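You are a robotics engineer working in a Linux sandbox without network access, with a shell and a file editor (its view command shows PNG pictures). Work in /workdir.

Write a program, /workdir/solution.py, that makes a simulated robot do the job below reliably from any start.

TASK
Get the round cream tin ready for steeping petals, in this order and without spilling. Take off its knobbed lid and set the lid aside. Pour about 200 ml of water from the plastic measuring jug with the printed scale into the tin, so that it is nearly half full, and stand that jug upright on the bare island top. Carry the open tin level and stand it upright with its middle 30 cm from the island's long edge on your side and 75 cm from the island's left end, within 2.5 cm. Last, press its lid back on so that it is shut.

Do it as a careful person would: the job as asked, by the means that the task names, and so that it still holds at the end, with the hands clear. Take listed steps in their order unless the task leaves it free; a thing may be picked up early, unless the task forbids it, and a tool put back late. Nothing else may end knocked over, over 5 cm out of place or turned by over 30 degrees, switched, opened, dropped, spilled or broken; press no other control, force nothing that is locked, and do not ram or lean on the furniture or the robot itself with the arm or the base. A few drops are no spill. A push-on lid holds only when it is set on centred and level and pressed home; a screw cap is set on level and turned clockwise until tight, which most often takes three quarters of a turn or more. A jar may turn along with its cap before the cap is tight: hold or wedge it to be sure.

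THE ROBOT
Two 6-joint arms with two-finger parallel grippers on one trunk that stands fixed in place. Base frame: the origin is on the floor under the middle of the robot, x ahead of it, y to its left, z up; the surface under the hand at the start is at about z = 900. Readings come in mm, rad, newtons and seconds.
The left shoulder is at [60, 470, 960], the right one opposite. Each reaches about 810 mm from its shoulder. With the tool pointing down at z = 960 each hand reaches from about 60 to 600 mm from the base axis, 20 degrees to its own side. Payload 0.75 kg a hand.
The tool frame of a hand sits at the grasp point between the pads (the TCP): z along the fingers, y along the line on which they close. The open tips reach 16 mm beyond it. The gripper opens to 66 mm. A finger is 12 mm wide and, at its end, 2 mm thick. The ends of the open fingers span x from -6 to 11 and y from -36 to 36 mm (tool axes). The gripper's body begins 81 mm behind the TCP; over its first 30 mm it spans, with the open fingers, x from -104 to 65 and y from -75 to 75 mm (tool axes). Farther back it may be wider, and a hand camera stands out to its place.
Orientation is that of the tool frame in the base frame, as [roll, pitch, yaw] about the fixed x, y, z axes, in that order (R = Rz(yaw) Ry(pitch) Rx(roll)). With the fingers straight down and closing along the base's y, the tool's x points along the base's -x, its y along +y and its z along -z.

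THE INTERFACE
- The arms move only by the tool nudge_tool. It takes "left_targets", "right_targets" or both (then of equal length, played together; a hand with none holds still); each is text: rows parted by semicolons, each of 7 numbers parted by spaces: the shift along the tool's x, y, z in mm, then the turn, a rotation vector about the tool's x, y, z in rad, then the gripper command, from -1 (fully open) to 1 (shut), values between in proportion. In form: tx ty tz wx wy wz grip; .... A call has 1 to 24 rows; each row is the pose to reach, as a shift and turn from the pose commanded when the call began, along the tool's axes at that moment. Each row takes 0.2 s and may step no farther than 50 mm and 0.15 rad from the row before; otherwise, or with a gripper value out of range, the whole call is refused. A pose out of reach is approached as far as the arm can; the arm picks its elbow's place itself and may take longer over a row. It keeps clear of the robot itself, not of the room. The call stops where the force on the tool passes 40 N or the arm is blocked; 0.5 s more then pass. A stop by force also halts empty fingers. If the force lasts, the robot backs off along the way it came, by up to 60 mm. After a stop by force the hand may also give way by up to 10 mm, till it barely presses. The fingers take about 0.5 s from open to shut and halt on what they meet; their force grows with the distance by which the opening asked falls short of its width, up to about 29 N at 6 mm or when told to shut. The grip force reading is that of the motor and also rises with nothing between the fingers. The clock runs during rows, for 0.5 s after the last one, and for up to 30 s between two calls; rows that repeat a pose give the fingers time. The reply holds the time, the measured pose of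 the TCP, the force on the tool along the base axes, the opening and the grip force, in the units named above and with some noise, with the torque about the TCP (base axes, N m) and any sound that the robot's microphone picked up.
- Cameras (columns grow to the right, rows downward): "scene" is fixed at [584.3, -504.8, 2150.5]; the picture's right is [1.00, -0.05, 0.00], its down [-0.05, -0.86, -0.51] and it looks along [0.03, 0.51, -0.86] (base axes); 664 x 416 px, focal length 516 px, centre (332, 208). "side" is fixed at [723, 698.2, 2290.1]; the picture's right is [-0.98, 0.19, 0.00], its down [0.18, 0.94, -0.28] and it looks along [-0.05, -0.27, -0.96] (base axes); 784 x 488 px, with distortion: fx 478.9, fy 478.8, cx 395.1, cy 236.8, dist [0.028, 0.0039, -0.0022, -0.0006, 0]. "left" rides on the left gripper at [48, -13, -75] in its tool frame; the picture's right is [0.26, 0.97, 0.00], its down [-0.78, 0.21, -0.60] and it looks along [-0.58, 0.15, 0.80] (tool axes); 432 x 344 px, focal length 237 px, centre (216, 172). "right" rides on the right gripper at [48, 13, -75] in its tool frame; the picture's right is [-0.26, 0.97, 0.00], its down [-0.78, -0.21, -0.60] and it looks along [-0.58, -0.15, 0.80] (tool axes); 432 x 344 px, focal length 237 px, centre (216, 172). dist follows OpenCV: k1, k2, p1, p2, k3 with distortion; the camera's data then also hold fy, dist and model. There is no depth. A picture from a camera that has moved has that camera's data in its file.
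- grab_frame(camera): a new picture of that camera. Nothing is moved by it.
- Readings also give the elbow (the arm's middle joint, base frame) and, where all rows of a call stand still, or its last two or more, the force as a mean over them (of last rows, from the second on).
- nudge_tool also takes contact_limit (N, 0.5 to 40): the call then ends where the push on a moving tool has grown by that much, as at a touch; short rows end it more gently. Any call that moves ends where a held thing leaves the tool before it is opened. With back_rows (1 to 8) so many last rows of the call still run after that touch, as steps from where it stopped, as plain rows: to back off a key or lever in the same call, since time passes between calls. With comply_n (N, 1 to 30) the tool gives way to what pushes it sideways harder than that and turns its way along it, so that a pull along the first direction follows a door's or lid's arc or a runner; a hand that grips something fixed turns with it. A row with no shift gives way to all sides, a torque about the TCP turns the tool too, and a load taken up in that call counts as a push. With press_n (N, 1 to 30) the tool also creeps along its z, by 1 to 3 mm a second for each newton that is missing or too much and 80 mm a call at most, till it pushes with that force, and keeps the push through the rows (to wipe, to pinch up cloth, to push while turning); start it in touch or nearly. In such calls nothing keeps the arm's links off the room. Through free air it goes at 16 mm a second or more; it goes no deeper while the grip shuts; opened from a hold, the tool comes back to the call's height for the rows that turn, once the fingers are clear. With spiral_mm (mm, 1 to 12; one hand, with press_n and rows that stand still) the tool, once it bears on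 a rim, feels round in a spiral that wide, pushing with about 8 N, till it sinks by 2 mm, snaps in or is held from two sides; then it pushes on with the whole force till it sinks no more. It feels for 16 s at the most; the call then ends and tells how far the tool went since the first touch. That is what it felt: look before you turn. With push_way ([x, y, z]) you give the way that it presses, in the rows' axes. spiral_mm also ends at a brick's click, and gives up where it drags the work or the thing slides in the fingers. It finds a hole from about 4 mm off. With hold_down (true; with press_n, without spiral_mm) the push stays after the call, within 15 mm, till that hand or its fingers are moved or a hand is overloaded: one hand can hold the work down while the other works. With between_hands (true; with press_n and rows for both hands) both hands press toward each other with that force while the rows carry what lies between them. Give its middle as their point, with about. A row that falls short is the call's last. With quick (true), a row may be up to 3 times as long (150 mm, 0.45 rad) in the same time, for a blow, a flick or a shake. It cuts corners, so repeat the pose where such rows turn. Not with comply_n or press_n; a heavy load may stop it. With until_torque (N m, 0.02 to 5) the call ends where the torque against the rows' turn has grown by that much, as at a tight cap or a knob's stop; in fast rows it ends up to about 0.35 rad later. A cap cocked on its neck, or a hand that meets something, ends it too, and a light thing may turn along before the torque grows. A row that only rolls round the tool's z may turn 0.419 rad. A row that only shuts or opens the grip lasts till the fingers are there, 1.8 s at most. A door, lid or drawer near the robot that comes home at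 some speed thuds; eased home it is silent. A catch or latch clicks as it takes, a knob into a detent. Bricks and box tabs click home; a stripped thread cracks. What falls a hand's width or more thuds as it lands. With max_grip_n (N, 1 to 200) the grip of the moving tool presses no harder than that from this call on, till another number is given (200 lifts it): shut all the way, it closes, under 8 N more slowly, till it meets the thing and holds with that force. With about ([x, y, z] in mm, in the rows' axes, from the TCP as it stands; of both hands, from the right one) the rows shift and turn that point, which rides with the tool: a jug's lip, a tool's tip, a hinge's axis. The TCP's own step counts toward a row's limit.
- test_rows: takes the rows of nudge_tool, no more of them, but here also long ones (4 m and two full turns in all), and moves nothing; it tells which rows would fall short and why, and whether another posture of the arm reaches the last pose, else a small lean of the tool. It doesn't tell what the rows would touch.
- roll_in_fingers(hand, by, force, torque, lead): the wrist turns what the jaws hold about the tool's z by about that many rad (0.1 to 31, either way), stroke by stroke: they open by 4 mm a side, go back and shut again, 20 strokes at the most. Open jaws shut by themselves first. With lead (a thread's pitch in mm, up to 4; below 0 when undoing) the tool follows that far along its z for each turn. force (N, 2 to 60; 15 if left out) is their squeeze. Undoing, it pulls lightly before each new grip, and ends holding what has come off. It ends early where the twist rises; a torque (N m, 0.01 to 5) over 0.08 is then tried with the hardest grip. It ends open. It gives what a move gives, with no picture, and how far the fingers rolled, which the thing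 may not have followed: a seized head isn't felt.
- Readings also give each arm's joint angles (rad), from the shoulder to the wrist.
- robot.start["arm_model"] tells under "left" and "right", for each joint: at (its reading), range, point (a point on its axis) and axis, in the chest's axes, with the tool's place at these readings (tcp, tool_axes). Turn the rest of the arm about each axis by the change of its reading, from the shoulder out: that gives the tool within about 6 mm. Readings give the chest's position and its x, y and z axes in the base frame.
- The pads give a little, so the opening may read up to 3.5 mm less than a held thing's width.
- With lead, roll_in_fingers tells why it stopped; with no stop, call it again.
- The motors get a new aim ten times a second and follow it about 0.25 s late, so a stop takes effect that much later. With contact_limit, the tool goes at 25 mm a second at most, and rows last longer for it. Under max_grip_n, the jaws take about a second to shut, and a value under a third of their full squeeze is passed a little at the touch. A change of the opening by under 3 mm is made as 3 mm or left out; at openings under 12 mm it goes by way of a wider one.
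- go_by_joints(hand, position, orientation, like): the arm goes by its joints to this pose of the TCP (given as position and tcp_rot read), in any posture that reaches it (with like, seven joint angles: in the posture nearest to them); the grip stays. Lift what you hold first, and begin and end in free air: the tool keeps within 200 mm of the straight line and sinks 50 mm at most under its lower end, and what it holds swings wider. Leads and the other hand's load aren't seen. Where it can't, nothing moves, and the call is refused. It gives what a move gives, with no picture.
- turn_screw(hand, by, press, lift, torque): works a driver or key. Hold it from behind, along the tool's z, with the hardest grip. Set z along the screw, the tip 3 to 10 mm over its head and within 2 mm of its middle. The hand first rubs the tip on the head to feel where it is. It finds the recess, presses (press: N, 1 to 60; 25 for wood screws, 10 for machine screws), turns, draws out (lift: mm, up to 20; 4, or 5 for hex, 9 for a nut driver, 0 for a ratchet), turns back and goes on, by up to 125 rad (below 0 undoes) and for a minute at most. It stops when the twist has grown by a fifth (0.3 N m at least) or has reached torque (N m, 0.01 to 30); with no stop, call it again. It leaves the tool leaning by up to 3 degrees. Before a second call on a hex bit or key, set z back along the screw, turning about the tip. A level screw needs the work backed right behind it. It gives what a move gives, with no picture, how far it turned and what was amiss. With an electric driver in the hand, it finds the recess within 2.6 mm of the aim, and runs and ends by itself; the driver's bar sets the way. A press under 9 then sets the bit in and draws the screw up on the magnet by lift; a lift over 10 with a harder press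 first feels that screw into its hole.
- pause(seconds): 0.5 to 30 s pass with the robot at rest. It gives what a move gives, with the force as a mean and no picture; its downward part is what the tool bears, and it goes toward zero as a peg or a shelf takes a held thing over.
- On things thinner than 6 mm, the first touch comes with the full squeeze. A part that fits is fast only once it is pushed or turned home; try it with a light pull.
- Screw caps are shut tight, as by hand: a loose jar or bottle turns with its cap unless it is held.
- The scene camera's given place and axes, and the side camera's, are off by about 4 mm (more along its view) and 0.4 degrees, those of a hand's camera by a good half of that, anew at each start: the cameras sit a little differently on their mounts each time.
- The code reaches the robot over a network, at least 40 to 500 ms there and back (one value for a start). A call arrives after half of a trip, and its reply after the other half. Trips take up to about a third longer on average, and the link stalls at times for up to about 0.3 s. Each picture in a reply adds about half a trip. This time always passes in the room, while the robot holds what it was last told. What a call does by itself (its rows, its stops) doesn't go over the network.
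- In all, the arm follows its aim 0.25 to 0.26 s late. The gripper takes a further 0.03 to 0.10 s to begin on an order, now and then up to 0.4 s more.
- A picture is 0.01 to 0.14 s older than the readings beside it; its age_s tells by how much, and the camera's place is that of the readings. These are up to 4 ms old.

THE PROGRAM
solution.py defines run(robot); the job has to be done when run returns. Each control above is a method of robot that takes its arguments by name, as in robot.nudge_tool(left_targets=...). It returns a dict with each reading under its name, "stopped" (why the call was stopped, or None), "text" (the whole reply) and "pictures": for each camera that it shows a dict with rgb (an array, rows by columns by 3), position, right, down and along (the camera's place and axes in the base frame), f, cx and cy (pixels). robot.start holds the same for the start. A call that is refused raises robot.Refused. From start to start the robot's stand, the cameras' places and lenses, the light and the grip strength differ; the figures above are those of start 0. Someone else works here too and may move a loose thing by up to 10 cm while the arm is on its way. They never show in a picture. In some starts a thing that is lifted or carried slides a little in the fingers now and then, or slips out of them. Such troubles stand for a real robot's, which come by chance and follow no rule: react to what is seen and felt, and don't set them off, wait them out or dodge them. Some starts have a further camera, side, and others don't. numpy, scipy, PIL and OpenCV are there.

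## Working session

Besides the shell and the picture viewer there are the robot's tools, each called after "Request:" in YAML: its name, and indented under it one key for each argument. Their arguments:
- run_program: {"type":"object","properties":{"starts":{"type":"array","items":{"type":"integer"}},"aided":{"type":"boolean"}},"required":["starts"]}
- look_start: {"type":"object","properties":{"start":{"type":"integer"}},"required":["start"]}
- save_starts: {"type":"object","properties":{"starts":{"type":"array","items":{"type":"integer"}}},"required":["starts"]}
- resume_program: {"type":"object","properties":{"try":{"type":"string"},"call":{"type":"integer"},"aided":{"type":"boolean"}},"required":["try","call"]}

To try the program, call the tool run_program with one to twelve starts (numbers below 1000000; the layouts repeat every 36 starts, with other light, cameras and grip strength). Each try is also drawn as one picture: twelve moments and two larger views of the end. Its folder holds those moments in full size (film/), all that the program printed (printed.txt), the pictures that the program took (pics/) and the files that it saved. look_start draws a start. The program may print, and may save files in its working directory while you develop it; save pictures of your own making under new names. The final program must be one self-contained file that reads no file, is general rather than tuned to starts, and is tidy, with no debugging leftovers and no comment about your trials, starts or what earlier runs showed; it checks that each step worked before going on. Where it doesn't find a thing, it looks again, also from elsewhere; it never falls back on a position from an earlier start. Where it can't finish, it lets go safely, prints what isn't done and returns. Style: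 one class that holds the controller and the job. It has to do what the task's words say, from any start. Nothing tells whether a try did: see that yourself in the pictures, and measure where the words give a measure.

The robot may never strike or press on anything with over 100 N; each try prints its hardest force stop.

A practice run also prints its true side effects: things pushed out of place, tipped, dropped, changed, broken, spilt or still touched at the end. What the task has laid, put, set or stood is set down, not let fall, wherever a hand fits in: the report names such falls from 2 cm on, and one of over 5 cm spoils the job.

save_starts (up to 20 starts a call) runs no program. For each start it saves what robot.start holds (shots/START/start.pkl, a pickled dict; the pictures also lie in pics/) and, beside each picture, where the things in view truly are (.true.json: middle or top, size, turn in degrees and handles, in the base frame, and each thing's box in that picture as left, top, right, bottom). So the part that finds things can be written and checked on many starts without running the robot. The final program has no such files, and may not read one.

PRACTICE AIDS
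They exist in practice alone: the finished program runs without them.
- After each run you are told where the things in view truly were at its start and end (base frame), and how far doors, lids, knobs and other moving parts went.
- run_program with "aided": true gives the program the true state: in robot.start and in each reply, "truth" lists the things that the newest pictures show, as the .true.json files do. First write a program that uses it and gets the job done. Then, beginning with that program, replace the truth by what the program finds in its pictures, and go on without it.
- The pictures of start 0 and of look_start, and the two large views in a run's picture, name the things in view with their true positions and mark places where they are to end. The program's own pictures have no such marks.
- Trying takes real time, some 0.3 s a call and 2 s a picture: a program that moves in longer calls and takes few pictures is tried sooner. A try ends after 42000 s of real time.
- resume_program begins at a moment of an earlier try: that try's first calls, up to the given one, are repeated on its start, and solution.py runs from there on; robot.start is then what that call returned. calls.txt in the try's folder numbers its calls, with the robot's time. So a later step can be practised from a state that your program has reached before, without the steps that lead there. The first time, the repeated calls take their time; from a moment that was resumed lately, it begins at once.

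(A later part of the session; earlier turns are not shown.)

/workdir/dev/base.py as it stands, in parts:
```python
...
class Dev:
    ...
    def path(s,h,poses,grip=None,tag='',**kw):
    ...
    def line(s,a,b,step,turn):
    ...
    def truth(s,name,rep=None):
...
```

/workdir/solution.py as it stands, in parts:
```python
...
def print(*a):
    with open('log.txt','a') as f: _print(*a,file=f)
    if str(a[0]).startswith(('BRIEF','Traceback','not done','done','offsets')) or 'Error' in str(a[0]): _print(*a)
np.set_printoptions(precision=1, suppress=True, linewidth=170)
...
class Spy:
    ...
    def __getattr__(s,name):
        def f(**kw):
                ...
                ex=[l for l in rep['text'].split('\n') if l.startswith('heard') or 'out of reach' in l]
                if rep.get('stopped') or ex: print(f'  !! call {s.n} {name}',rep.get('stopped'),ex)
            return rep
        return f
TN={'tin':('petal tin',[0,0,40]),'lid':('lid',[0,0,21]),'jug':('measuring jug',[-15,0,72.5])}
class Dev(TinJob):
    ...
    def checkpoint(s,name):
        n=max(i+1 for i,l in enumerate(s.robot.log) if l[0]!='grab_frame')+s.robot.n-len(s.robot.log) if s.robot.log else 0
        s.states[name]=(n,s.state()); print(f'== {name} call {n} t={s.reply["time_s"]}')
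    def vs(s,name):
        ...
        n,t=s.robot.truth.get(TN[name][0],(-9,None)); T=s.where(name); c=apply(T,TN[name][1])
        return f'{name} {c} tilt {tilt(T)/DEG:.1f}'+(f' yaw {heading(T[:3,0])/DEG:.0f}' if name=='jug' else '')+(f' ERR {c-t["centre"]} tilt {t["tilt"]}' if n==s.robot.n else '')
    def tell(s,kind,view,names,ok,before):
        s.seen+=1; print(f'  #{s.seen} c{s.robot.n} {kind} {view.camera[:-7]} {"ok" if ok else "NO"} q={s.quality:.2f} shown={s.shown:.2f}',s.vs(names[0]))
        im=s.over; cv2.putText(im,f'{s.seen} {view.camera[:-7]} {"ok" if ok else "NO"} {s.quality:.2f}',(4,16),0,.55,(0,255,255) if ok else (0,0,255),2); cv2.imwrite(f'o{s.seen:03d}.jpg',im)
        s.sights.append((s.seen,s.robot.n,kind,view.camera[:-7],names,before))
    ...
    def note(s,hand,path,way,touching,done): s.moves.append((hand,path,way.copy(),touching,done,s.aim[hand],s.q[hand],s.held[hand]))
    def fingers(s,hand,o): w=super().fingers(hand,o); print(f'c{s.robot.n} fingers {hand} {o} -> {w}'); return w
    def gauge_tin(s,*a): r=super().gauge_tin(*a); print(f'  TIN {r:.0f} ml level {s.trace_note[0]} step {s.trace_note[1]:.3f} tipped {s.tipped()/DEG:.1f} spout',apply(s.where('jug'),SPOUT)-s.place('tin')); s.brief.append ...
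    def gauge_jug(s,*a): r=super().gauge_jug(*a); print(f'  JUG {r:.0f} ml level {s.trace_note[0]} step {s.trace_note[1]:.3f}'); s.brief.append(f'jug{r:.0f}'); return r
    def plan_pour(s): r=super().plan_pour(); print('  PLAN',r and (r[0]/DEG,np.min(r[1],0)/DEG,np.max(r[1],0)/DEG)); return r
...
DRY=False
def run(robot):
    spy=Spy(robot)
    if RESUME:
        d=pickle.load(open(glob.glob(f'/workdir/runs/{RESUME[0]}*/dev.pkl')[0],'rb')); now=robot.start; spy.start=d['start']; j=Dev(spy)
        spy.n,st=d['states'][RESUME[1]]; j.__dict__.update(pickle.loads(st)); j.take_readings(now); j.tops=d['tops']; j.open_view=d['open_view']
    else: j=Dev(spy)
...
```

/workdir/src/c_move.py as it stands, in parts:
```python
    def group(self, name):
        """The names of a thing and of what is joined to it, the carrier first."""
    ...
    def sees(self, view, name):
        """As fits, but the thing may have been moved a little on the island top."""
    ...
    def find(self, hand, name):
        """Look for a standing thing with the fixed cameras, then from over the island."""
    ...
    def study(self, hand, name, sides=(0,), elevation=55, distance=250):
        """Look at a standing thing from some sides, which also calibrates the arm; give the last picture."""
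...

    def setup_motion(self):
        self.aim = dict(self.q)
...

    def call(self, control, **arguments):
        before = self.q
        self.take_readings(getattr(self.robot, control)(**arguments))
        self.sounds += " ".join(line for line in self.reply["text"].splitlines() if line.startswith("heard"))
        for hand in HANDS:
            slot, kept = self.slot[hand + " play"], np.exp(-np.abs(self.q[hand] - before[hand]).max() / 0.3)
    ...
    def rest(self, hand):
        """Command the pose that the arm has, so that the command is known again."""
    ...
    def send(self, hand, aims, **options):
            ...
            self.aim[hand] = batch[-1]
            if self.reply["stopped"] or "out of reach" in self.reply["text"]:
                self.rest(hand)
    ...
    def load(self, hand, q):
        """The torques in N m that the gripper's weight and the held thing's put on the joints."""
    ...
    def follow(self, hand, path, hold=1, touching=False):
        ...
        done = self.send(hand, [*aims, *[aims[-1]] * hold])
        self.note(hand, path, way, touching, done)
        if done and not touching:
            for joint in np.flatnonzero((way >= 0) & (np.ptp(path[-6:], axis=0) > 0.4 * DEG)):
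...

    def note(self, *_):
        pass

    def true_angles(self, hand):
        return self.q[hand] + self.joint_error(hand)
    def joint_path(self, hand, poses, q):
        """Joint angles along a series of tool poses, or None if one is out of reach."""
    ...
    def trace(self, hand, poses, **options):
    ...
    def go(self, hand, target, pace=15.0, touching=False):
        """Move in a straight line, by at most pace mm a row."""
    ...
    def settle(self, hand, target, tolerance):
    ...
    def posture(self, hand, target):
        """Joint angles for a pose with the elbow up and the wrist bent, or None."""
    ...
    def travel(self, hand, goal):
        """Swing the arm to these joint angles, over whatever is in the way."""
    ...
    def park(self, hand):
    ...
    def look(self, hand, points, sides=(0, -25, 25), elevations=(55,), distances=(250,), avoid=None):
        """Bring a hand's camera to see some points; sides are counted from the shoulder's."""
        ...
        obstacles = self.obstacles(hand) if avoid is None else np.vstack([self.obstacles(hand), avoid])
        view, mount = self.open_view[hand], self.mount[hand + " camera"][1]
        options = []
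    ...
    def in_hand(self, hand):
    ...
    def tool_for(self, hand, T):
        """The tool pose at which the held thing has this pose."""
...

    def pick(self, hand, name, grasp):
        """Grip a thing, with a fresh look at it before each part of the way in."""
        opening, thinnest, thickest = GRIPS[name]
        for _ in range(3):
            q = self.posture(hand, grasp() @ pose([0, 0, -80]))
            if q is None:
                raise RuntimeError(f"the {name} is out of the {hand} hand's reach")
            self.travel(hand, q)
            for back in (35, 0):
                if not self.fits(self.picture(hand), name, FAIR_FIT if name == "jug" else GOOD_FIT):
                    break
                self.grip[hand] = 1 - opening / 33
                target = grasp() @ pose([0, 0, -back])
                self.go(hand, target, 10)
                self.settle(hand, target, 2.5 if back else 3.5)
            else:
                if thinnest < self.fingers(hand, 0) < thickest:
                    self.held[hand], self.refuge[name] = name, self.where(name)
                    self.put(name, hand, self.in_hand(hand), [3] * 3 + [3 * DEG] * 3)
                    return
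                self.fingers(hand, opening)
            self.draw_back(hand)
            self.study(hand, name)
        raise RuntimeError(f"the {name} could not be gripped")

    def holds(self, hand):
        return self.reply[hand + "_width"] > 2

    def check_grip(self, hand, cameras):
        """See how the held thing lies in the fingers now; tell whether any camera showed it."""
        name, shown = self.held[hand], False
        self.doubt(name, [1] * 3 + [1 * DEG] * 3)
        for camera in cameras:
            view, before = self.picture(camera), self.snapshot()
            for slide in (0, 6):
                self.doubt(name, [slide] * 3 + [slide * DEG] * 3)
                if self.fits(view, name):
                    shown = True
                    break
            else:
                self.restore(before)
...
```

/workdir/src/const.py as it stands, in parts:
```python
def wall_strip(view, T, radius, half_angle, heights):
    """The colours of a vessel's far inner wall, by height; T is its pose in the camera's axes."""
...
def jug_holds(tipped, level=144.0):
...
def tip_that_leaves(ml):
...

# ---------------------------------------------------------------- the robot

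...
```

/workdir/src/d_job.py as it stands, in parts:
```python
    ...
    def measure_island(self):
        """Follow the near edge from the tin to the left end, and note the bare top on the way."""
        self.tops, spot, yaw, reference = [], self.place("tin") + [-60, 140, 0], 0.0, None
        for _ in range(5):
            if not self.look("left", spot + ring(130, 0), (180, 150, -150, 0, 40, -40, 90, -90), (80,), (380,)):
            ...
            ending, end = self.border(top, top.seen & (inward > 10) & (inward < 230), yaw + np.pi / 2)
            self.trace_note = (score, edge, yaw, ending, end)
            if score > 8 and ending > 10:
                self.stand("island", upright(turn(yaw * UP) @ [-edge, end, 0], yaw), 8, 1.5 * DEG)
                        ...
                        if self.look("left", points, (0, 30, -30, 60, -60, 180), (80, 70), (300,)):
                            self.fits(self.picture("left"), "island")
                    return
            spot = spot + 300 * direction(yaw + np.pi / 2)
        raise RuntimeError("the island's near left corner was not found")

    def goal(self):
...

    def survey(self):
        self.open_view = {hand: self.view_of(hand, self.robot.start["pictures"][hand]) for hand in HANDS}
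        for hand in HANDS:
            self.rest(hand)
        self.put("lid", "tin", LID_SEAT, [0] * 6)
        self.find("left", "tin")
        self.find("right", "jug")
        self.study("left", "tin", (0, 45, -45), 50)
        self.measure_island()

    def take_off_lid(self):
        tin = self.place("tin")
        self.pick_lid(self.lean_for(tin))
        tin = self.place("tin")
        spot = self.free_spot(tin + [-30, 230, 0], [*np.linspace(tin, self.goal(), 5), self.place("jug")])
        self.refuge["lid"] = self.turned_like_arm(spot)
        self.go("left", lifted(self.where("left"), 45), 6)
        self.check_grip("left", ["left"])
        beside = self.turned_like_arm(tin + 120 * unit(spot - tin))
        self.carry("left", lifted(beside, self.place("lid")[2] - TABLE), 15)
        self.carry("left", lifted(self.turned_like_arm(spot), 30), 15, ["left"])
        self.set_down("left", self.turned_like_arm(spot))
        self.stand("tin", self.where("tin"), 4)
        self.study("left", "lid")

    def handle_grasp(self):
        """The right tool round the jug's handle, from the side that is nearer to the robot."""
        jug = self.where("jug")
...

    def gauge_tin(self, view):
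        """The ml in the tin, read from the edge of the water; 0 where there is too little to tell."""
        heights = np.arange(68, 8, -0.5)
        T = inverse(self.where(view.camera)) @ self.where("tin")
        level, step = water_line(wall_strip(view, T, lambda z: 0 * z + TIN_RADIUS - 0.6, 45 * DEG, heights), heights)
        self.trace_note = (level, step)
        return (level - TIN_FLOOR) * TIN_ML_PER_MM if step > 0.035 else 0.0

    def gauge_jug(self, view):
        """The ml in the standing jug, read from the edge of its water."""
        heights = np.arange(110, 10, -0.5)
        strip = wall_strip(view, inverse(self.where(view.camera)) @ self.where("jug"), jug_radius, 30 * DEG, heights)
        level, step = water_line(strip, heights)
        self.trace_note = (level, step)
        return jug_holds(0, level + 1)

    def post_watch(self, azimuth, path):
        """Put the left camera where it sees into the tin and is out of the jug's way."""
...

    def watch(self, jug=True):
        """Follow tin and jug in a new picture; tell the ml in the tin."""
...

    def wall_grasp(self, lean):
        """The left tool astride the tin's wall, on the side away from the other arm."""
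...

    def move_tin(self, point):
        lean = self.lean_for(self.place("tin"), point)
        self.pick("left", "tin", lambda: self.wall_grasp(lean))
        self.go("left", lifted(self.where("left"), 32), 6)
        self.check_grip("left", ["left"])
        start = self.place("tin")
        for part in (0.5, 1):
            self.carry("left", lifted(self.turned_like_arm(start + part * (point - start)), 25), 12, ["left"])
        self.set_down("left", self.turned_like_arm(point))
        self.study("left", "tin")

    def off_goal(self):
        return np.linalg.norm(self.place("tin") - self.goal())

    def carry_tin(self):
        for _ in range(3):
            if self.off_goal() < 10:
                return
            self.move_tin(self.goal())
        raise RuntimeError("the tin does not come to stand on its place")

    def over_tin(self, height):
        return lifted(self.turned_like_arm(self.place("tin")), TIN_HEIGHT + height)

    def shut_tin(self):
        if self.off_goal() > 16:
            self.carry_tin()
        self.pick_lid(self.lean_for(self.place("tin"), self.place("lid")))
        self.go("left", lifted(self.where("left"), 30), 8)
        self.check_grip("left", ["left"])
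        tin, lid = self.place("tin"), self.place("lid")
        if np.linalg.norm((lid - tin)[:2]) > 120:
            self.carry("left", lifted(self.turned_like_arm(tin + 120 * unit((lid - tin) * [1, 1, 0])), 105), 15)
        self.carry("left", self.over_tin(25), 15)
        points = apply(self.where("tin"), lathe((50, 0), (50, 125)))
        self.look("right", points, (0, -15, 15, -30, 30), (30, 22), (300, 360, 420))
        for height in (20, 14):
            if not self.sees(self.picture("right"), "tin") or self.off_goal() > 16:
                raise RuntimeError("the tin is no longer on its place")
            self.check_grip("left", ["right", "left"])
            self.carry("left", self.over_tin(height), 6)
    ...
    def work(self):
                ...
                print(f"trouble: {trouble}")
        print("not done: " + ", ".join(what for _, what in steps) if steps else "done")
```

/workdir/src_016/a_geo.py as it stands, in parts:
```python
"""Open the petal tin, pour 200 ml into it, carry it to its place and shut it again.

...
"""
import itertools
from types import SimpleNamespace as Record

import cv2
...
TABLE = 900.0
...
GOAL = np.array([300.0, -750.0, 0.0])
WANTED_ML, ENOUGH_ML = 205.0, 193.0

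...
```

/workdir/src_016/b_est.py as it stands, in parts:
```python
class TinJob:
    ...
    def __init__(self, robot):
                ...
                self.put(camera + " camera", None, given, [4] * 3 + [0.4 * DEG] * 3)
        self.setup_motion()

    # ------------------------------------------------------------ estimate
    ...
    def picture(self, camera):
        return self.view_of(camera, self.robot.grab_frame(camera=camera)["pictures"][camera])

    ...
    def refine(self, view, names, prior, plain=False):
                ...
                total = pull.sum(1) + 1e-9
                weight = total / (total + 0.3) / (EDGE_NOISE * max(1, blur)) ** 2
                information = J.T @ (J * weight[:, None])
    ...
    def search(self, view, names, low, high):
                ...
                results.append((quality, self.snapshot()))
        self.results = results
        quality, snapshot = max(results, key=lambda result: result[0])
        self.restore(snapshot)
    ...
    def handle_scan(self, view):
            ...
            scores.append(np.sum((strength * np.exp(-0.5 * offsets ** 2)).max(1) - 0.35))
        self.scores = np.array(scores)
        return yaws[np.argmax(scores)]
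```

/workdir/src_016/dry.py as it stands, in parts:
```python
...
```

View /workdir/runs/018_start17/film.png

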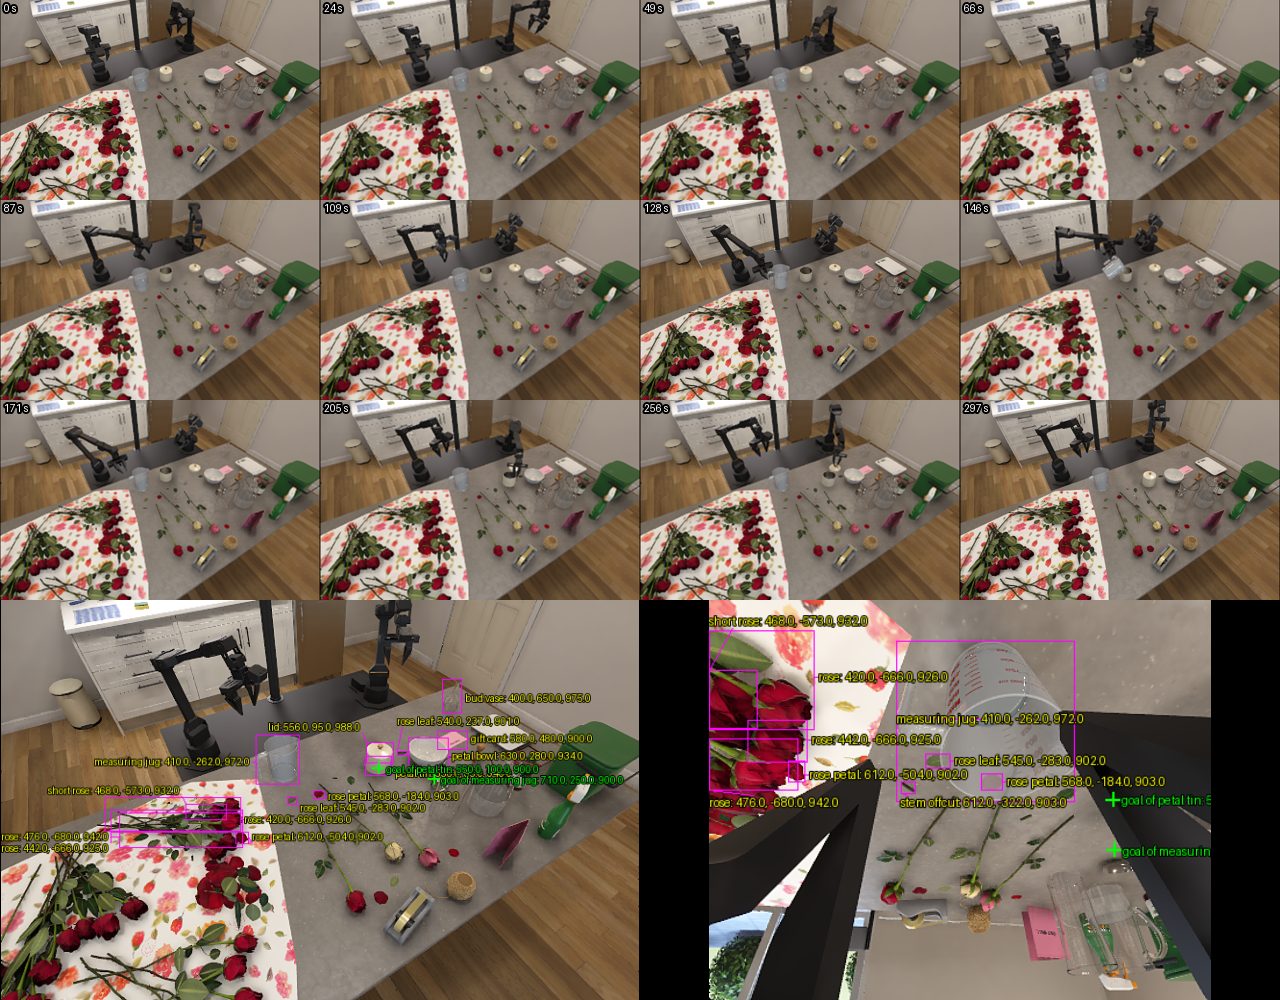

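```bash
cd /workdir && cp -r src src_018 && python3 - <<'E'
def sub(f,a,b,n=1):
    s=open(f).read(); assert s.count(a)>=1,(f,a); open(f,'w').write(s.replace(a,b,n))
def cut(f,a,b,new=''):
    s=open(f).read(); i=s.index(a); k=s.index(b,i) if b else len(s); open(f,'w').write(s[:i]+new+s[k:])
A='src/a_geo.py'; K='src/const.py'; B='src/b_est.py'; C='src/c_move.py'; D='src/d_job.py'
sub(A,'import itertools\n','import itertools\nimport re\n')
sub(A,'WANTED_ML, ENOUGH_ML = 205.0, 193.0','WANTED_ML, ENOUGH_ML = 208.0, 196.0')
sub(K,'def wall_strip(','\n# ------------------------------------------------------------------- water\n\ndef wall_strip(')
cut(K,'# ---------------------------------------------------------------- the robot',None,'''# --------------------------------------------------------------- the robot

PLAY = np.array([0.1, 0.25, 0.25, 0.3, 0.3, 0.3]) * DEG  # joint error that changes with each move
BENT_ELBOW = 58 * DEG  # with a straighter elbow, the joints' friction reads as a great force
SURE_FIT, GOOD_FIT, FAIR_FIT = 0.68, 0.58, 0.47  # shares of a model's edges that a picture shows
WORK_AREA = np.array([270.0, -600.0]), np.array([690.0, 660.0])

# How far each joint stays behind its command when it turns backward and forward:
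# by friction alone, and for each N m of load.
LAG = np.array([[-0.14, -0.21, -0.3, -0.12, -0.2, -0.15], [0.13, 0.55, 0.0, 0.12, 0.24, 0.17]]) * DEG
SAG = np.array([[0, -0.45, -0.17, -0.6, -0.3, -2.2], [0, -0.17, 0, -0.55, -0.15, -3.0]]) * DEG
MASS = {"jug": 0.45, "tin": 0.3, "lid": 0.03}

# Balls (x, y, z, radius) that cover a hand and the things.
HAND_BALLS = np.array([[0, 26, -5, 22], [0, -26, -5, 22], [0, 45, -48, 32], [0, -45, -48, 32], [0, 50, -96, 34],
                       [0, -50, -96, 34], [45, 0, -88, 30], [-72, 0, -100, 40], [0, 0, -140, 45.0]])
BALLS = {"tin": np.array([[0, 0, 35, 64.0]]), "lid": np.array([[0, 0, 0, 54.0]]),
         "jug": np.array([[0, 0, 45, 68], [0, 0, 110, 74], [-90, 0, 110, 30], [-90, 0, 55, 28.0]])}

# For each thing: the opening on the way in, the held widths, and the stops (back, up) on that way.
GRIPS = {"lid": Record(opening=50, widths=(14, 26), stops=[(80, 0), (35, 0), (0, 0)]),
         "tin": Record(opening=33, widths=(2, 12), stops=[(80, 0), (35, 0), (0, 0)]),
         "jug": Record(opening=27, widths=(5, 16), stops=[(70, 85), (80, 0), (35, 0), (0, 0)])}


''')
sub(B,'(EDGE_NOISE * max(1, blur)) ** 2','max(1, blur) ** 2')
sub(B,'        self.results = results\n','')
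sub(B,'        self.scores = np.array(scores)\n','')
sub(B,'''        self.setup_motion()
''','''        self.open_view = {hand: self.view_of(hand, start["pictures"][hand]) for hand in HANDS}

        self.home, self.aim = dict(self.q), dict(self.q)
        self.lag = {hand: LAG.copy() for hand in HANDS}
        self.grip = dict.fromkeys(HANDS, -1.0)
        self.held = dict.fromkeys(HANDS)
        self.held_width = {}
        self.refuge = {}  # where each thing can be stood in case of trouble
        self.tops = []  # maps of the bare island top
        self.lid_sound = None
        self.jug_fill = None
''')
cut(C,'    def setup_motion(','    def call(')
sub(C,'''        self.sounds += " ".join(line for line in self.reply["text"].splitlines() if line.startswith("heard"))
''','''        self.lid_sound = [self.lid_sound, *re.findall(r"\\b(pop|snap)\\b", self.reply["text"])][-1]
''')
sub(C,'''    def call(self, control, **arguments):
''','''    def call(self, control, **arguments):
        """Work a control and take in its readings; the joints' play is forgotten as they turn."""
''')
sub(C,'        self.note(hand, path, way, touching, done)\n','')
cut(C,'    def note(','    def true_angles(')
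cut(C,'    def pick(',None,'''    def pick(self, hand, name, grasp):
        """Grip a standing thing; where it is not as expected, draw back and look for it."""
        for _ in range(3):
            if self.approach(hand, name, grasp):
                width = self.fingers(hand, 0)
                if GRIPS[name].widths[0] < width < GRIPS[name].widths[1]:
                    self.held[hand], self.held_width[hand], self.refuge[name] = name, width, self.where(name)
                    self.put(name, hand, self.in_hand(hand), [3] * 3 + [3 * DEG] * 3)
                    return
                self.fingers(hand, GRIPS[name].opening)
            self.draw_back(hand)
            self.study(hand, name)
        raise RuntimeError(f"the {name} could not be gripped")

    def approach(self, hand, name, grasp):
        """Bring the fingers round a thing, with a fresh look at it before each part of the way."""
        first, *stops = GRIPS[name].stops
        q = self.posture(hand, lifted(grasp() @ pose([0, 0, -first[0]]), first[1]))
        if q is None:
            raise RuntimeError(f"the {name} is out of the {hand} hand's reach")
        self.travel(hand, q)
        for back, up in stops:
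            if not self.fits(self.picture(hand), name, FAIR_FIT if name == "jug" else GOOD_FIT):
                return False
            self.grip[hand] = 1 - GRIPS[name].opening / 33
            target = lifted(grasp() @ pose([0, 0, -back]), up)
            self.go(hand, target, 10)
            self.settle(hand, target, 2.5 if back == 35 else 3.5)
        return True

    def holds(self, hand):
        return self.reply[hand + "_width"] > 2

    def check_grip(self, hand, cameras):
        """See how the held thing lies in the fingers now; a changed width tells of a slide."""
        name, width = self.held[hand], self.reply[hand + "_width"]
        slide = 6 if abs(width - self.held_width[hand]) > 1 else 1
        self.held_width[hand] = width
        self.doubt(name, [slide] * 3 + [slide * DEG] * 3)
        for camera in cameras:
            view = self.picture(camera)
            if not self.fits(view, name):
                before = self.snapshot()
                self.doubt(name, [6] * 3 + [6 * DEG] * 3)
                if not self.fits(view, name, SURE_FIT):
                    self.restore(before)

    def carry(self, hand, T, pace, cameras=(), touching=False):
        """Bring the held thing to a pose, and look at it there."""
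        self.go(hand, self.tool_for(hand, T), pace, touching)
        if cameras:
            self.check_grip(hand, cameras)

    def release(self, hand):
        """Open the fingers, note where their thing has come to rest and draw the hand back."""
        name, self.held[hand] = self.held[hand], None
        T, spread = self.where(name), 5 if self.holds(hand) else 15
        if name == "lid" and np.linalg.norm((T[:3, 3] - self.place("tin"))[:2]) < 45:
            self.put("lid", "tin", lifted(LID_SEAT, 6), [spread, spread, 6, 6 * DEG, 6 * DEG, 0])
        else:
            self.stand(name, T, spread, spread * DEG * (name == "jug"))
        self.fingers(hand, GRIPS[name].opening)
        self.draw_back(hand)

    def draw_back(self, hand):
        """Take an empty hand back along its fingers as far as it can go, and up over the things."""
        here = self.where(hand)
        for distance in (55, 25, 0):
            back = here @ pose([0, 0, -distance])
            above = lifted(back, max(TABLE + 170 - back[2, 3], 0))
            poses = [between(here, back, part) for part in eased(6)] + [between(back, above, part) for part in eased(5)]
            if self.joint_path(hand, poses, self.true_angles(hand)):
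                break
        if not self.trace(hand, poses):
            self.go(hand, above)

    def set_down(self, hand, T):
        """Lower the held thing to a pose on something that bears it, and let go of it there."""
        self.carry(hand, lifted(T, 12), 10)
        for _ in range(3):
            self.carry(hand, lifted(T, -4), 5, touching=True)
            if not self.reply["stopped"] and self.place(self.held[hand])[2] < T[2, 3] + 8:
                break
        self.release(hand)

    def put_back(self, hand):
        """Right a held thing and stand it on its safe place."""
        name = self.held[hand]
        here, refuge = self.where(name), self.refuge[name]
        height = max(here[2, 3], refuge[2, 3]) + 15
        self.carry(hand, lifted(upright(here[:3, 3], heading(here[:3, 0])), height - TABLE), 12)
        self.carry(hand, lifted(refuge, height - refuge[2, 3]), 12, [*self.fixed, hand])
        self.set_down(hand, refuge)

    def put_below(self, hand):
        here = self.where(self.held[hand])
        self.set_down(hand, upright(here[:3, 3], heading(here[:3, 0])))

    def let_go(self):
        """Empty the hands by the gentlest way that works."""
        for hand, way in itertools.product(HANDS, (self.put_back, self.put_below, self.release)):
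            if self.held[hand] and (self.holds(hand) or way == self.release):
                self.attempt(way, hand)

    @staticmethod
    def attempt(action, *arguments):
        """Do something; tell whether it went without trouble."""
        try:
            action(*arguments)
        except Exception as trouble:
            print(f"trouble: {trouble}")
            return False
        return True

''')
sub(C,"self.settle(hand, target, 2.5 if back == 35 else 3.5)","self.settle(hand, target, 3)")
sub(D,'''        self.tops, spot, yaw, reference = [], self.place("tin") + [-60, 140, 0], 0.0, None
''','''        spot, reference = self.place("tin") + [-60, 140, 0], None
''')
sub(D,'            self.trace_note = (score, edge, yaw, ending, end)\n','')
sub(D,'''                            self.fits(self.picture("left"), "island")
                    return
''','''                            self.fits(self.picture("left"), "island")
                    for camera in self.fixed:
                        self.fits(self.picture(camera), "island")
                    return
''')
cut(D,'    def survey(','    def handle_grasp(','''    def survey(self):
        """Find the things, calibrate the left arm on the tin and measure the island."""
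        for hand in HANDS:
            self.rest(hand)
        self.put("lid", "tin", LID_SEAT, [0] * 6)
        self.find("left", "tin")
        self.find("right", "jug")
        self.study("left", "tin", (0, 45, -45), 50)
        self.measure_island()

    def take_off_lid(self):
        """Lift the lid by its knob and stand it on bare top, out of the way of the later steps."""
        self.pick_lid(self.lean_for(self.place("lid")))
        tin, height = self.place("tin"), self.place("lid")[2] - TABLE + 40
        spot = self.free_spot(tin + [-30, 230, 0], [*np.linspace(tin, self.goal(), 5), self.place("jug")])
        self.carry("left", lifted(self.where("lid"), 40), 6, ["left"])
        if height > TIN_HEIGHT:
            self.carry("left", lifted(self.turned_like_arm(tin + 120 * unit(spot - tin)), height), 15)
            self.stand("tin", self.where("tin"), 4)
            if self.lid_sound != "pop" and not any(self.fits(self.picture(camera), "tin") for camera in self.fixed):
                raise RuntimeError("the lid did not come off")
        self.refuge["lid"] = self.turned_like_arm(spot)
        self.carry("left", lifted(self.refuge["lid"], 30), 15, ["left"])
        self.set_down("left", self.turned_like_arm(spot))
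        self.study("left", "lid")

''')
cut(D,'    def gauge_tin(','    def post_watch(','''    def gauge_tin(self, view):
        """The ml in the tin, read from the edge of the water; 0 where there is too little to tell."""
        heights = np.arange(68, 8, -0.5)
        T = inverse(self.where(view.camera)) @ self.where("tin")
        level, step = water_line(wall_strip(view, T, lambda z: 0 * z + TIN_RADIUS - 0.6, 45 * DEG, heights), heights)
        return (level - TIN_FLOOR) * TIN_ML_PER_MM if step > 0.017 else 0.0

    def gauge_jug(self, sides):
        """The ml in the standing jug, read from the edge of its water; 0 where none shows."""
        view, heights = self.study("right", "jug", sides, 62, 290), np.arange(110, 10, -0.5)
        T = inverse(self.where(view.camera)) @ self.where("jug")
        level, step = water_line(wall_strip(view, T, jug_radius, 30 * DEG, heights), heights)
        return jug_holds(0, level + 1) if step > 0.022 else 0.0

''')
cut(D,'    def watch(','    def wall_grasp(','''    def watch(self, in_jug):
        """Make sure of the tin's place, and tell the ml in it: as seen, or else what the jug has lost."""
        view = self.picture("left")
        self.doubt("left play", 0.3 * PLAY)
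        if not self.fits(view, "tin"):
            raise RuntimeError("the tin is no longer where it stood")
        seen, lost = self.gauge_tin(view), self.jug_fill - in_jug
        return seen if seen > lost - 70 else lost - 15

    def pour(self):
        """Pour from the jug under the eye of the left camera, and stand the jug back."""
        self.study("right", "tin", (0,), 45, 300)
        in_jug = self.gauge_jug((60, -30, 20)) or self.gauge_jug((-10,))
        if not in_jug:
            raise RuntimeError("no water shows in the jug")
        self.jug_fill = self.jug_fill or in_jug
        plan = self.plan_pour()
        if not plan:
            nearer = self.place("tin") + 90 * unit(self.arms["right"].points[1] - self.place("tin"))
            self.park("right")
            self.move_tin(self.free_spot(nearer, [self.place("lid"), self.place("jug")]))
            raise RuntimeError("the tin stood too far off for pouring")
        self.post_watch(*plan)
        if self.watch(in_jug) < ENOUGH_ML - 15:
            self.pick("right", "jug", self.handle_grasp)
            self.go("right", lifted(self.where("right"), 45), 8)
            self.doubt("jug", [4] * 3 + [5 * DEG] * 3)
            self.check_grip("right", self.fixed)
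            self.pour_in(plan[0], in_jug)
            self.carry("right", lifted(self.refuge["jug"], 30), 12, self.fixed)
            self.set_down("right", self.refuge["jug"])
            in_jug = self.gauge_jug((20,))
        self.park("right")
        if self.watch(in_jug) < ENOUGH_ML - 15:
            raise RuntimeError("there is too little water in the tin")

    def pour_in(self, azimuth, in_jug):
        """Tip the held jug over the tin by ever smaller portions, and right it again."""
        poured, onset = self.watch(in_jug), tip_that_leaves(in_jug)
        self.carry("right", self.pouring_pose(azimuth, 0), 12)
        for short, pace in ((20, 5), (6, 4)):
            self.tip(azimuth, max(onset - short * DEG, 0), pace)
            self.watch(in_jug)
            self.check_grip("right", [*self.fixed, "left"])
        left = in_jug
        while poured < ENOUGH_ML and self.tipped() < 90 * DEG:
            portion = min(70, 0.85 * (WANTED_ML - poured))
            self.tip(azimuth, max(tip_that_leaves(left - portion), self.tipped() + 0.5 * DEG), 2, hold=10)
            self.check_grip("right", [*self.fixed, "left"])
            left = jug_holds(self.tipped())
            poured = self.watch(min(left, in_jug))
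        self.tip(azimuth, self.tipped() - 12 * DEG, 6, hold=4)
        self.tip(azimuth, 0, 6)

''')
cut(D,'    def move_tin(',None,'''    def move_tin(self, point):
        """Carry the open tin by its wall, low and level, and stand it at a point."""
        self.pick("left", "tin", lambda: self.wall_grasp(self.lean_for(self.place("tin"), point)))
        cameras, start = [*self.fixed, "left"], self.place("tin")
        self.carry("left", lifted(self.where("tin"), 30), 6, cameras)
        for part in (0.5, 1):
            self.carry("left", lifted(self.turned_like_arm(start + part * (point - start)), 27), 12, cameras)
        self.set_down("left", self.turned_like_arm(point))

    def off_goal(self):
        return np.linalg.norm(self.place("tin") - self.goal())

    def carry_tin(self):
        """Move the tin till it is seen to stand on its place."""
        for tolerance in (9, 9, 12, 15):
            self.study("left", "tin")
            if self.off_goal() < tolerance:
                return
            if "lid" in self.group("tin"):
                self.take_off_lid()
            self.move_tin(self.goal())
        raise RuntimeError("the tin does not come to stand on its place")

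    def over_tin(self, height):
        return lifted(self.turned_like_arm(self.place("tin")), TIN_HEIGHT + height)

    def see_tin(self):
        """Make sure, from the side, that the tin still stands on its place."""
        if not any(self.sees(self.picture(camera), "tin") for camera in ("right", *self.fixed)) or self.off_goal() > 18:
            raise RuntimeError("the tin is no longer on its place")

    def lid_is_home(self):
        seat = inverse(self.where("tin") @ LID_SEAT) @ self.where("lid")
        return seat[2, 3] < 3.5 and tilt(seat) < 4 * DEG

    def shut_tin(self):
        """Bring the lid over the tin under the eye of the right camera, and press it home."""
        self.carry_tin()
        self.pick_lid(self.lean_for(self.place("tin"), self.place("lid")))
        self.carry("left", lifted(self.where("lid"), 30), 8, ["left"])
        tin, lid = self.place("tin"), self.place("lid")
        if lid[2] < TABLE + TIN_HEIGHT:
            away = (lid - tin) * [1, 1, 0]
            beside = tin + away * min(1, 120 / np.linalg.norm(away))
            self.carry("left", lifted(self.turned_like_arm(beside), TIN_HEIGHT + 25), 15)
        self.carry("left", self.over_tin(25), 15)
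        self.look("right", apply(self.where("tin"), lathe((50, 0), (50, 125))), (0, -15, 15, -30, 30), (30, 22), (300, 360, 420))
        for _ in range(3):
            for height in (20, 14):
                self.see_tin()
                self.check_grip("left", ["right", "left"])
                self.carry("left", self.over_tin(height), 6)
            if self.press_lid():
                break
            self.carry("left", lifted(self.where("lid"), 30), 6)
        else:
            raise RuntimeError("the lid does not go on")
        self.release("left")
        self.see_tin()
        if self.lid_sound != "snap" or not self.lid_is_home():
            raise RuntimeError("the lid is not home")

    def press_lid(self):
        """Hook the lid's near edge over the rim, which centres it, level it and press; tell whether it went on."""
        rim = self.over_tin(0)
        near = direction(heading(self.arms["left"].points[1] - self.place("tin")))
        for offset, lean, height in ((6, 7, 11), (6, 7, 1), (-4, 7, 0), (-3, 0, -7), (-2, 0, -17)):
            T = pose(rim[:3, 3] + offset * near + height * UP, turn(lean * DEG * np.cross(UP, near)) @ rim[:3, :3])
            self.carry("left", T, 4, touching=height < 5)
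        self.stand("tin", self.where("tin"), 5)
        for force in (15, 24):
            if self.lid_sound != "snap":
                way = unit(0.1 * near - UP) @ self.where("left")[:3, :3]
                self.call("nudge_tool", left_targets="; ".join(["0 0 0 0 0 0 1"] * 10), press_n=force, push_way=way.tolist())
                self.rest("left")
        if self.lid_sound == "snap":
            return True
        self.check_grip("left", ["right"])
        return self.lid_is_home()

    def work(self):
        """Do the steps in their order; after a trouble, let go and begin that step anew."""
        steps = [(self.survey, "find the things"), (self.take_off_lid, "take off the lid"),
                 (self.pour, "pour the water"), (self.carry_tin, "carry the tin to its place"),
                 (self.shut_tin, "shut the tin")]
        failures = 0
        while steps and failures < 4:
            if self.attempt(steps[0][0]):
                steps, failures = steps[1:], 0
            else:
                failures += 1
                self.let_go()
        for hand in HANDS:
            self.attempt(self.park, hand)
        print("not done: " + ", ".join(what for _, what in steps) if steps else "done")
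''')
open('src/e_run.py','w').write('''

def run(robot):
    TinJob(robot).work()
''')
E
cat > src/harness.py <<'E'


# ======================= dev harness =======================
import sys, pickle, traceback, time, glob, os
_print=print
def print(*a):
    if str(a[0]).startswith('trouble') and not isinstance(sys.exc_info()[1],RuntimeError): a=(*a,traceback.format_exc()[-700:])
    with open('log.txt','a') as f: _print(*a,file=f)
    if str(a[0]).startswith(('BRIEF','Traceback','not done','done','trouble')): _print(*a)
np.set_printoptions(precision=1, suppress=True, linewidth=170)
_wl=water_line; LINE=[0,0]
def water_line(*a): LINE[:]=_wl(*a); return tuple(LINE)
def overlay(j,view,names,size=300):
    im=view.rgb[:,:,::-1].astype(np.uint8)
    e=j.model_edges(view,names) if all(n in j.mount for n in names) else Record(pixels=[])
    if not len(e.pixels): lo=np.zeros(2); sc=size/max(im.shape[:2])
    else:
        lo=e.pixels.min(0)-12; hi=e.pixels.max(0)+12; sc=size/(hi-lo).max()
    im=cv2.warpAffine(im,np.array([[sc,0,-lo[0]*sc],[0,sc,-lo[1]*sc]]),(size,size),flags=cv2.INTER_CUBIC)
    if len(e.pixels):
        o,s=edge_peaks(view,e,3); g=(s*np.exp(-.5*(o/.7)**2)).max(1)
        for p,k in zip((e.pixels-lo)*sc,g): cv2.circle(im,(int(p[0]*16),int(p[1]*16)),18,(0,200,0) if k>.4 else(255,0,255),-1,cv2.LINE_AA,4)
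    return im
class Spy:
    def __init__(s,robot): s.robot=robot; s.start=robot.start; s.Refused=robot.Refused; s.n=0; s.truth={}; s.log=[]; s.keep(robot.start)
    def keep(s,rep):
        for t in rep.get('truth') or []: s.truth[t['name']]=(s.n,t)
    def __getattr__(s,name):
        def f(**kw):
            s.n+=1; rep=getattr(s.robot,name)(**kw); s.keep(rep); s.log.append((name,kw,rep))
            if 'text' in rep:
                ex=[l for l in rep['text'].split('\n') if l.startswith('heard') or 'out of reach' in l]
                if rep.get('stopped') or ex: print(f'  !! call {s.n} {name}',ex,(rep.get('stopped') or '')[:90])
            return rep
        return f
TN={'tin':('petal tin',[0,0,40]),'lid':('lid',[0,0,21]),'jug':('measuring jug',[-15,0,72.5])}
class Dev(TinJob):
    def __init__(s,robot):
        s.seen=0; s.moves=[]; s.states={}; s.sights=[]; s.brief=[]; super().__init__(robot)
        if NOSIDE(robot.start): s.fixed=['scene']; s.brief.append('noside')
    def state(s): return pickle.dumps({k:v for k,v in s.__dict__.items() if k not in('robot','states','moves','sights','tops','open_view') and not callable(v)})
    def checkpoint(s,name):
        while name in s.states: name+='+'
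        n=max(i+1 for i,l in enumerate(s.robot.log) if l[0]!='grab_frame')+s.robot.n-len(s.robot.log) if s.robot.log else 0
        s.states[name]=(n,s.state()); print(f'== {name} call {n} t={s.reply["time_s"]}')
    def survey(s): s.checkpoint('survey'); super().survey()
    def take_off_lid(s): s.checkpoint('take_off_lid'); super().take_off_lid()
    def pour(s):
        s.checkpoint('pour')
        if DRY<2: super().pour()
    def pour_in(s,*a): s.checkpoint('pour_in'); super().pour_in(*a)
    def watch(s,*a): r=super().watch(*a); return (250 if s.held['right'] or 'pour_in' in s.states else r) if DRY else r
    def carry_tin(s): s.checkpoint('carry_tin'); super().carry_tin()
    def shut_tin(s): s.checkpoint('shut_tin'); super().shut_tin()
    def press_lid(s): s.checkpoint('hover'); return super().press_lid()
    def lid_is_home(s):
        seat=inverse(s.where('tin')@LID_SEAT)@s.where('lid'); print('  SEAT',seat[:3,3],round(tilt(seat)/DEG,1),s.lid_sound,round(s.off_goal(),1)); return super().lid_is_home()
    def vs(s,name):
        if name not in TN or name not in s.mount: return ''
        n,t=s.robot.truth.get(TN[name][0],(-9,None)); T=s.where(name); c=apply(T,TN[name][1])
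        return f'{name} {c} tilt {tilt(T)/DEG:.1f}'+(f' yaw {heading(T[:3,0])/DEG:.0f}' if name=='jug' else '')+(f' ERR {c-t["centre"]} tilt {t["tilt"]}' if n==s.robot.n else '')
    def tell(s,kind,view,names,ok,before):
        s.seen+=1; print(f'  #{s.seen} c{s.robot.n} {kind} {view.camera[:-7]} {"ok" if ok else "NO"} q={s.quality:.2f} shown={s.shown:.2f}',s.vs(names[0]) or (names[0],s.place(names[0]) if names[0] in s.mount else ''))
        im=s.over; cv2.putText(im,f'{s.seen} {view.camera[:-7]} {"ok" if ok else "NO"} {s.quality:.2f}',(4,16),0,.55,(0,255,255) if ok else (0,0,255),2); cv2.imwrite(f'o{s.seen:03d}.jpg',im)
        s.sights.append((s.seen,s.robot.n,kind,view.camera[:-7],names,before))
    def snap(s,view,names,q):
        s.quality=q; s.over=overlay(s,view,names); s.shown=s.model_edges(view,names).shown if all(n in s.mount for n in names) else 0; return q
    def fit(s,view,names): return s.snap(view,names,super().fit(view,names))
    def search(s,view,names,*a): return s.snap(view,names,super().search(view,names,*a))
    def lite(s): return pickle.dumps({k:getattr(s,k) for k in('x','P','mount','q','reply','held')})
    def fits(s,view,name,*a,**k): b=s.lite(); names=s.group(name); ok=super().fits(view,name,*a,**k); s.tell('fit',view,names,ok,b); return ok
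    def spots(s,view,name,*a): b=s.lite(); names=s.group(name); ok=super().spots(view,name,*a); s.tell('search',view,names,ok,b); return ok
    def follow(s,hand,path,*a,**k):
        r=super().follow(hand,path,*a,**k); T=forward(s.arms[hand],path[-1])[0]; H=s.where(hand); s.moves.append((hand,np.array(path)))
        print(f'c{s.robot.n} {hand} {H[:3,3]} err {H[:3,3]-T[:3,3]} {gap(H,T)[1]/DEG:.1f}deg F {np.array(s.reply[hand+"_force"])} w {s.reply[hand+"_width"]} J35 {s.q[hand][[2,4]]/DEG}'); return r
    def fingers(s,hand,o): w=super().fingers(hand,o); print(f'c{s.robot.n} fingers {hand} {o} -> {w}'); return w
    def gauge_tin(s,*a):
        r=super().gauge_tin(*a); print(f'  TIN {r:.0f} ml level {LINE[0]} step {LINE[1]:.3f} tipped {s.tipped()/DEG:.1f} spout',apply(s.where('jug'),SPOUT)-s.place('tin'))
        if r: s.brief.append(f'{r:.0f}')
        return r
    def gauge_jug(s,*a): r=super().gauge_jug(*a); print(f'  JUG {r:.0f} ml level {LINE[0]} step {LINE[1]:.3f}'); s.brief.append(f'jug{r:.0f}'); return r
    def plan_pour(s): r=super().plan_pour(); print('  PLAN',r and (r[0]/DEG,np.min(r[1],0)/DEG,np.max(r[1],0)/DEG)); return r
    def measure_island(s):
        super().measure_island(); print('  corner',s.place('island'),heading(s.where('island')[:3,0])/DEG,'goal',s.goal())
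RESUME=None
DRY=0
JOB=Dev
NOSIDE=lambda start: False
def run(robot):
    spy=Spy(robot)
    if RESUME:
        d=pickle.load(open(glob.glob(f'/workdir/runs/{RESUME[0]}*/dev.pkl')[0],'rb')); now=robot.start; spy.start=d['start']; j=JOB(spy)
        spy.n,st=d['states'][RESUME[1]]; j.__dict__.update(pickle.loads(st)); j.take_readings(now); j.tops=d['tops']; j.open_view=d['open_view']
    else: j=JOB(spy)
    t0=time.time()
    try:
        if RESUME: RESUME[2](j)
        else: j.work()
    except Exception: print(traceback.format_exc()[-900:])
    finally:
        print('offsets',j.x[j.slot['left']]/DEG,j.x[j.slot['right']]/DEG,'real',round(time.time()-t0))
        print('BRIEF',' '.join(j.brief))
        pickle.dump(dict(start=spy.start,states=j.states,moves=j.moves,sights=j.sights,tops=getattr(j,'tops',None),open_view=getattr(j,'open_view',None),log=spy.log,first=spy.n-len(spy.log)),open('dev.pkl','wb'))
E
echo 'DRY=1' > src/dry.py
cat > final.sh <<'E'
#!/bin/bash
cd /workdir/src && cat a_geo.py const.py b_est.py c_move.py d_job.py e_run.py > /workdir/solution.py && python3 -m py_compile /workdir/solution.py
E
chmod +x final.sh; ./final.sh; python3 -m pyflakes solution.py 2>&1 | head; tail -c 300 src/b_est.py; head -3 src/c_move.py; ./mk.sh dry.py
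```

```text
python3.13: No module named pyflakes
 yaw in yaws:
            self.x[self.slot["jug"]][5] = yaw
            edges = self.model_edges(view, ["jug"])
            offsets, strength = edge_peaks(view, edges, 4)
            scores.append(np.sum((strength * np.exp(-0.5 * offsets ** 2)).max(1) - 0.35))
        return yaws[np.argmax(scores)]
    def group(self, name):
        """The names of a thing and of what is joined to it, the carrier first."""
        return ["tin", "lid"] if name in ("tin", "lid") and self.mount["lid"][0] == "tin" else [name]
```

```bash
cd /workdir && python3 - <<'E'
def sub(f,a,b,n=1):
    s=open(f).read(); assert s.count(a)>=1,(f,a); open(f,'w').write(s.replace(a,b,n))
def cut(f,a,b,new=''):
    s=open(f).read(); i=s.index(a); k=s.index(b,i) if b else len(s); open(f,'w').write(s[:i]+new+s[k:])
B='src/b_est.py'; C='src/c_move.py'; D='src/d_job.py'
open(B,'a').write('\n')
cut(D,'        tin, height = self.place("tin"), self.place("lid")[2]','        self.refuge["lid"] = self.turned_like_arm(spot)','''        tin, height = self.place("tin"), TIN_HEIGHT + 27
        spot = self.free_spot(tin + [-30, 230, 0], [*np.linspace(tin, self.goal(), 5), self.place("jug")])
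        self.carry("left", lifted(self.where("lid"), TABLE + height - self.place("lid")[2]), 6, ["left"])
        self.carry("left", lifted(self.turned_like_arm(tin + 120 * unit(spot - tin)), height), 15)
        self.stand("tin", self.where("tin"), 4)
        if self.lid_sound != "pop" and not any(self.fits(self.picture(camera), "tin") for camera in self.fixed):
            raise RuntimeError("the lid did not come off")
''')
sub(D,'''        if not in_jug:
            raise RuntimeError("no water shows in the jug")
        self.jug_fill = self.jug_fill or in_jug
''','''        self.jug_fill = self.jug_fill or in_jug
        if not self.jug_fill:
            raise RuntimeError("no water shows in the jug")
''')
sub(D,'''[self.place("lid"), self.place("jug")]))
''','''[self.place("lid"), self.place("jug")]))
            self.park("left")
''')
sub(C,'''        """Empty the hands by the gentlest way that works."""
        for hand, way in itertools.product(HANDS, (self.put_back, self.put_below, self.release)):
            if self.held[hand] and (self.holds(hand) or way == self.release):
                self.attempt(way, hand)
''','''        """Empty the hands by the gentlest way that works, and take them out from among the things."""
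        for hand in HANDS:
            for way in (self.put_back, self.put_below, self.release):
                if self.held[hand] and (self.holds(hand) or way == self.release):
                    self.attempt(way, hand)
            if self.place(hand)[2] < TABLE + 150:
                self.attempt(self.draw_back, hand)
''')
open('src/dry.py','w').write("DRY=1\nNOSIDE=lambda st: int(np.asarray(st['pictures']['scene']['rgb']).sum())%3==0\n")
E
./mk.sh dry.py && sed -n '/def take_off_lid/,/def handle_grasp/p' src/d_job.py
```

```text
    def take_off_lid(self):
        """Lift the lid by its knob and stand it on bare top, out of the way of the later steps."""
        self.pick_lid(self.lean_for(self.place("lid")))
        tin, height = self.place("tin"), TIN_HEIGHT + 27
        spot = self.free_spot(tin + [-30, 230, 0], [*np.linspace(tin, self.goal(), 5), self.place("jug")])
        self.carry("left", lifted(self.where("lid"), TABLE + height - self.place("lid")[2]), 6, ["left"])
        self.carry("left", lifted(self.turned_like_arm(tin + 120 * unit(spot - tin)), height), 15)
        self.stand("tin", self.where("tin"), 4)
        if self.lid_sound != "pop" and not any(self.fits(self.picture(camera), "tin") for camera in self.fixed):
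            raise RuntimeError("the lid did not come off")
        self.refuge["lid"] = self.turned_like_arm(spot)
        self.carry("left", lifted(self.refuge["lid"], 30), 15, ["left"])
        self.set_down("left", self.turned_like_arm(spot))
        self.study("left", "lid")

    def handle_grasp(self):
```

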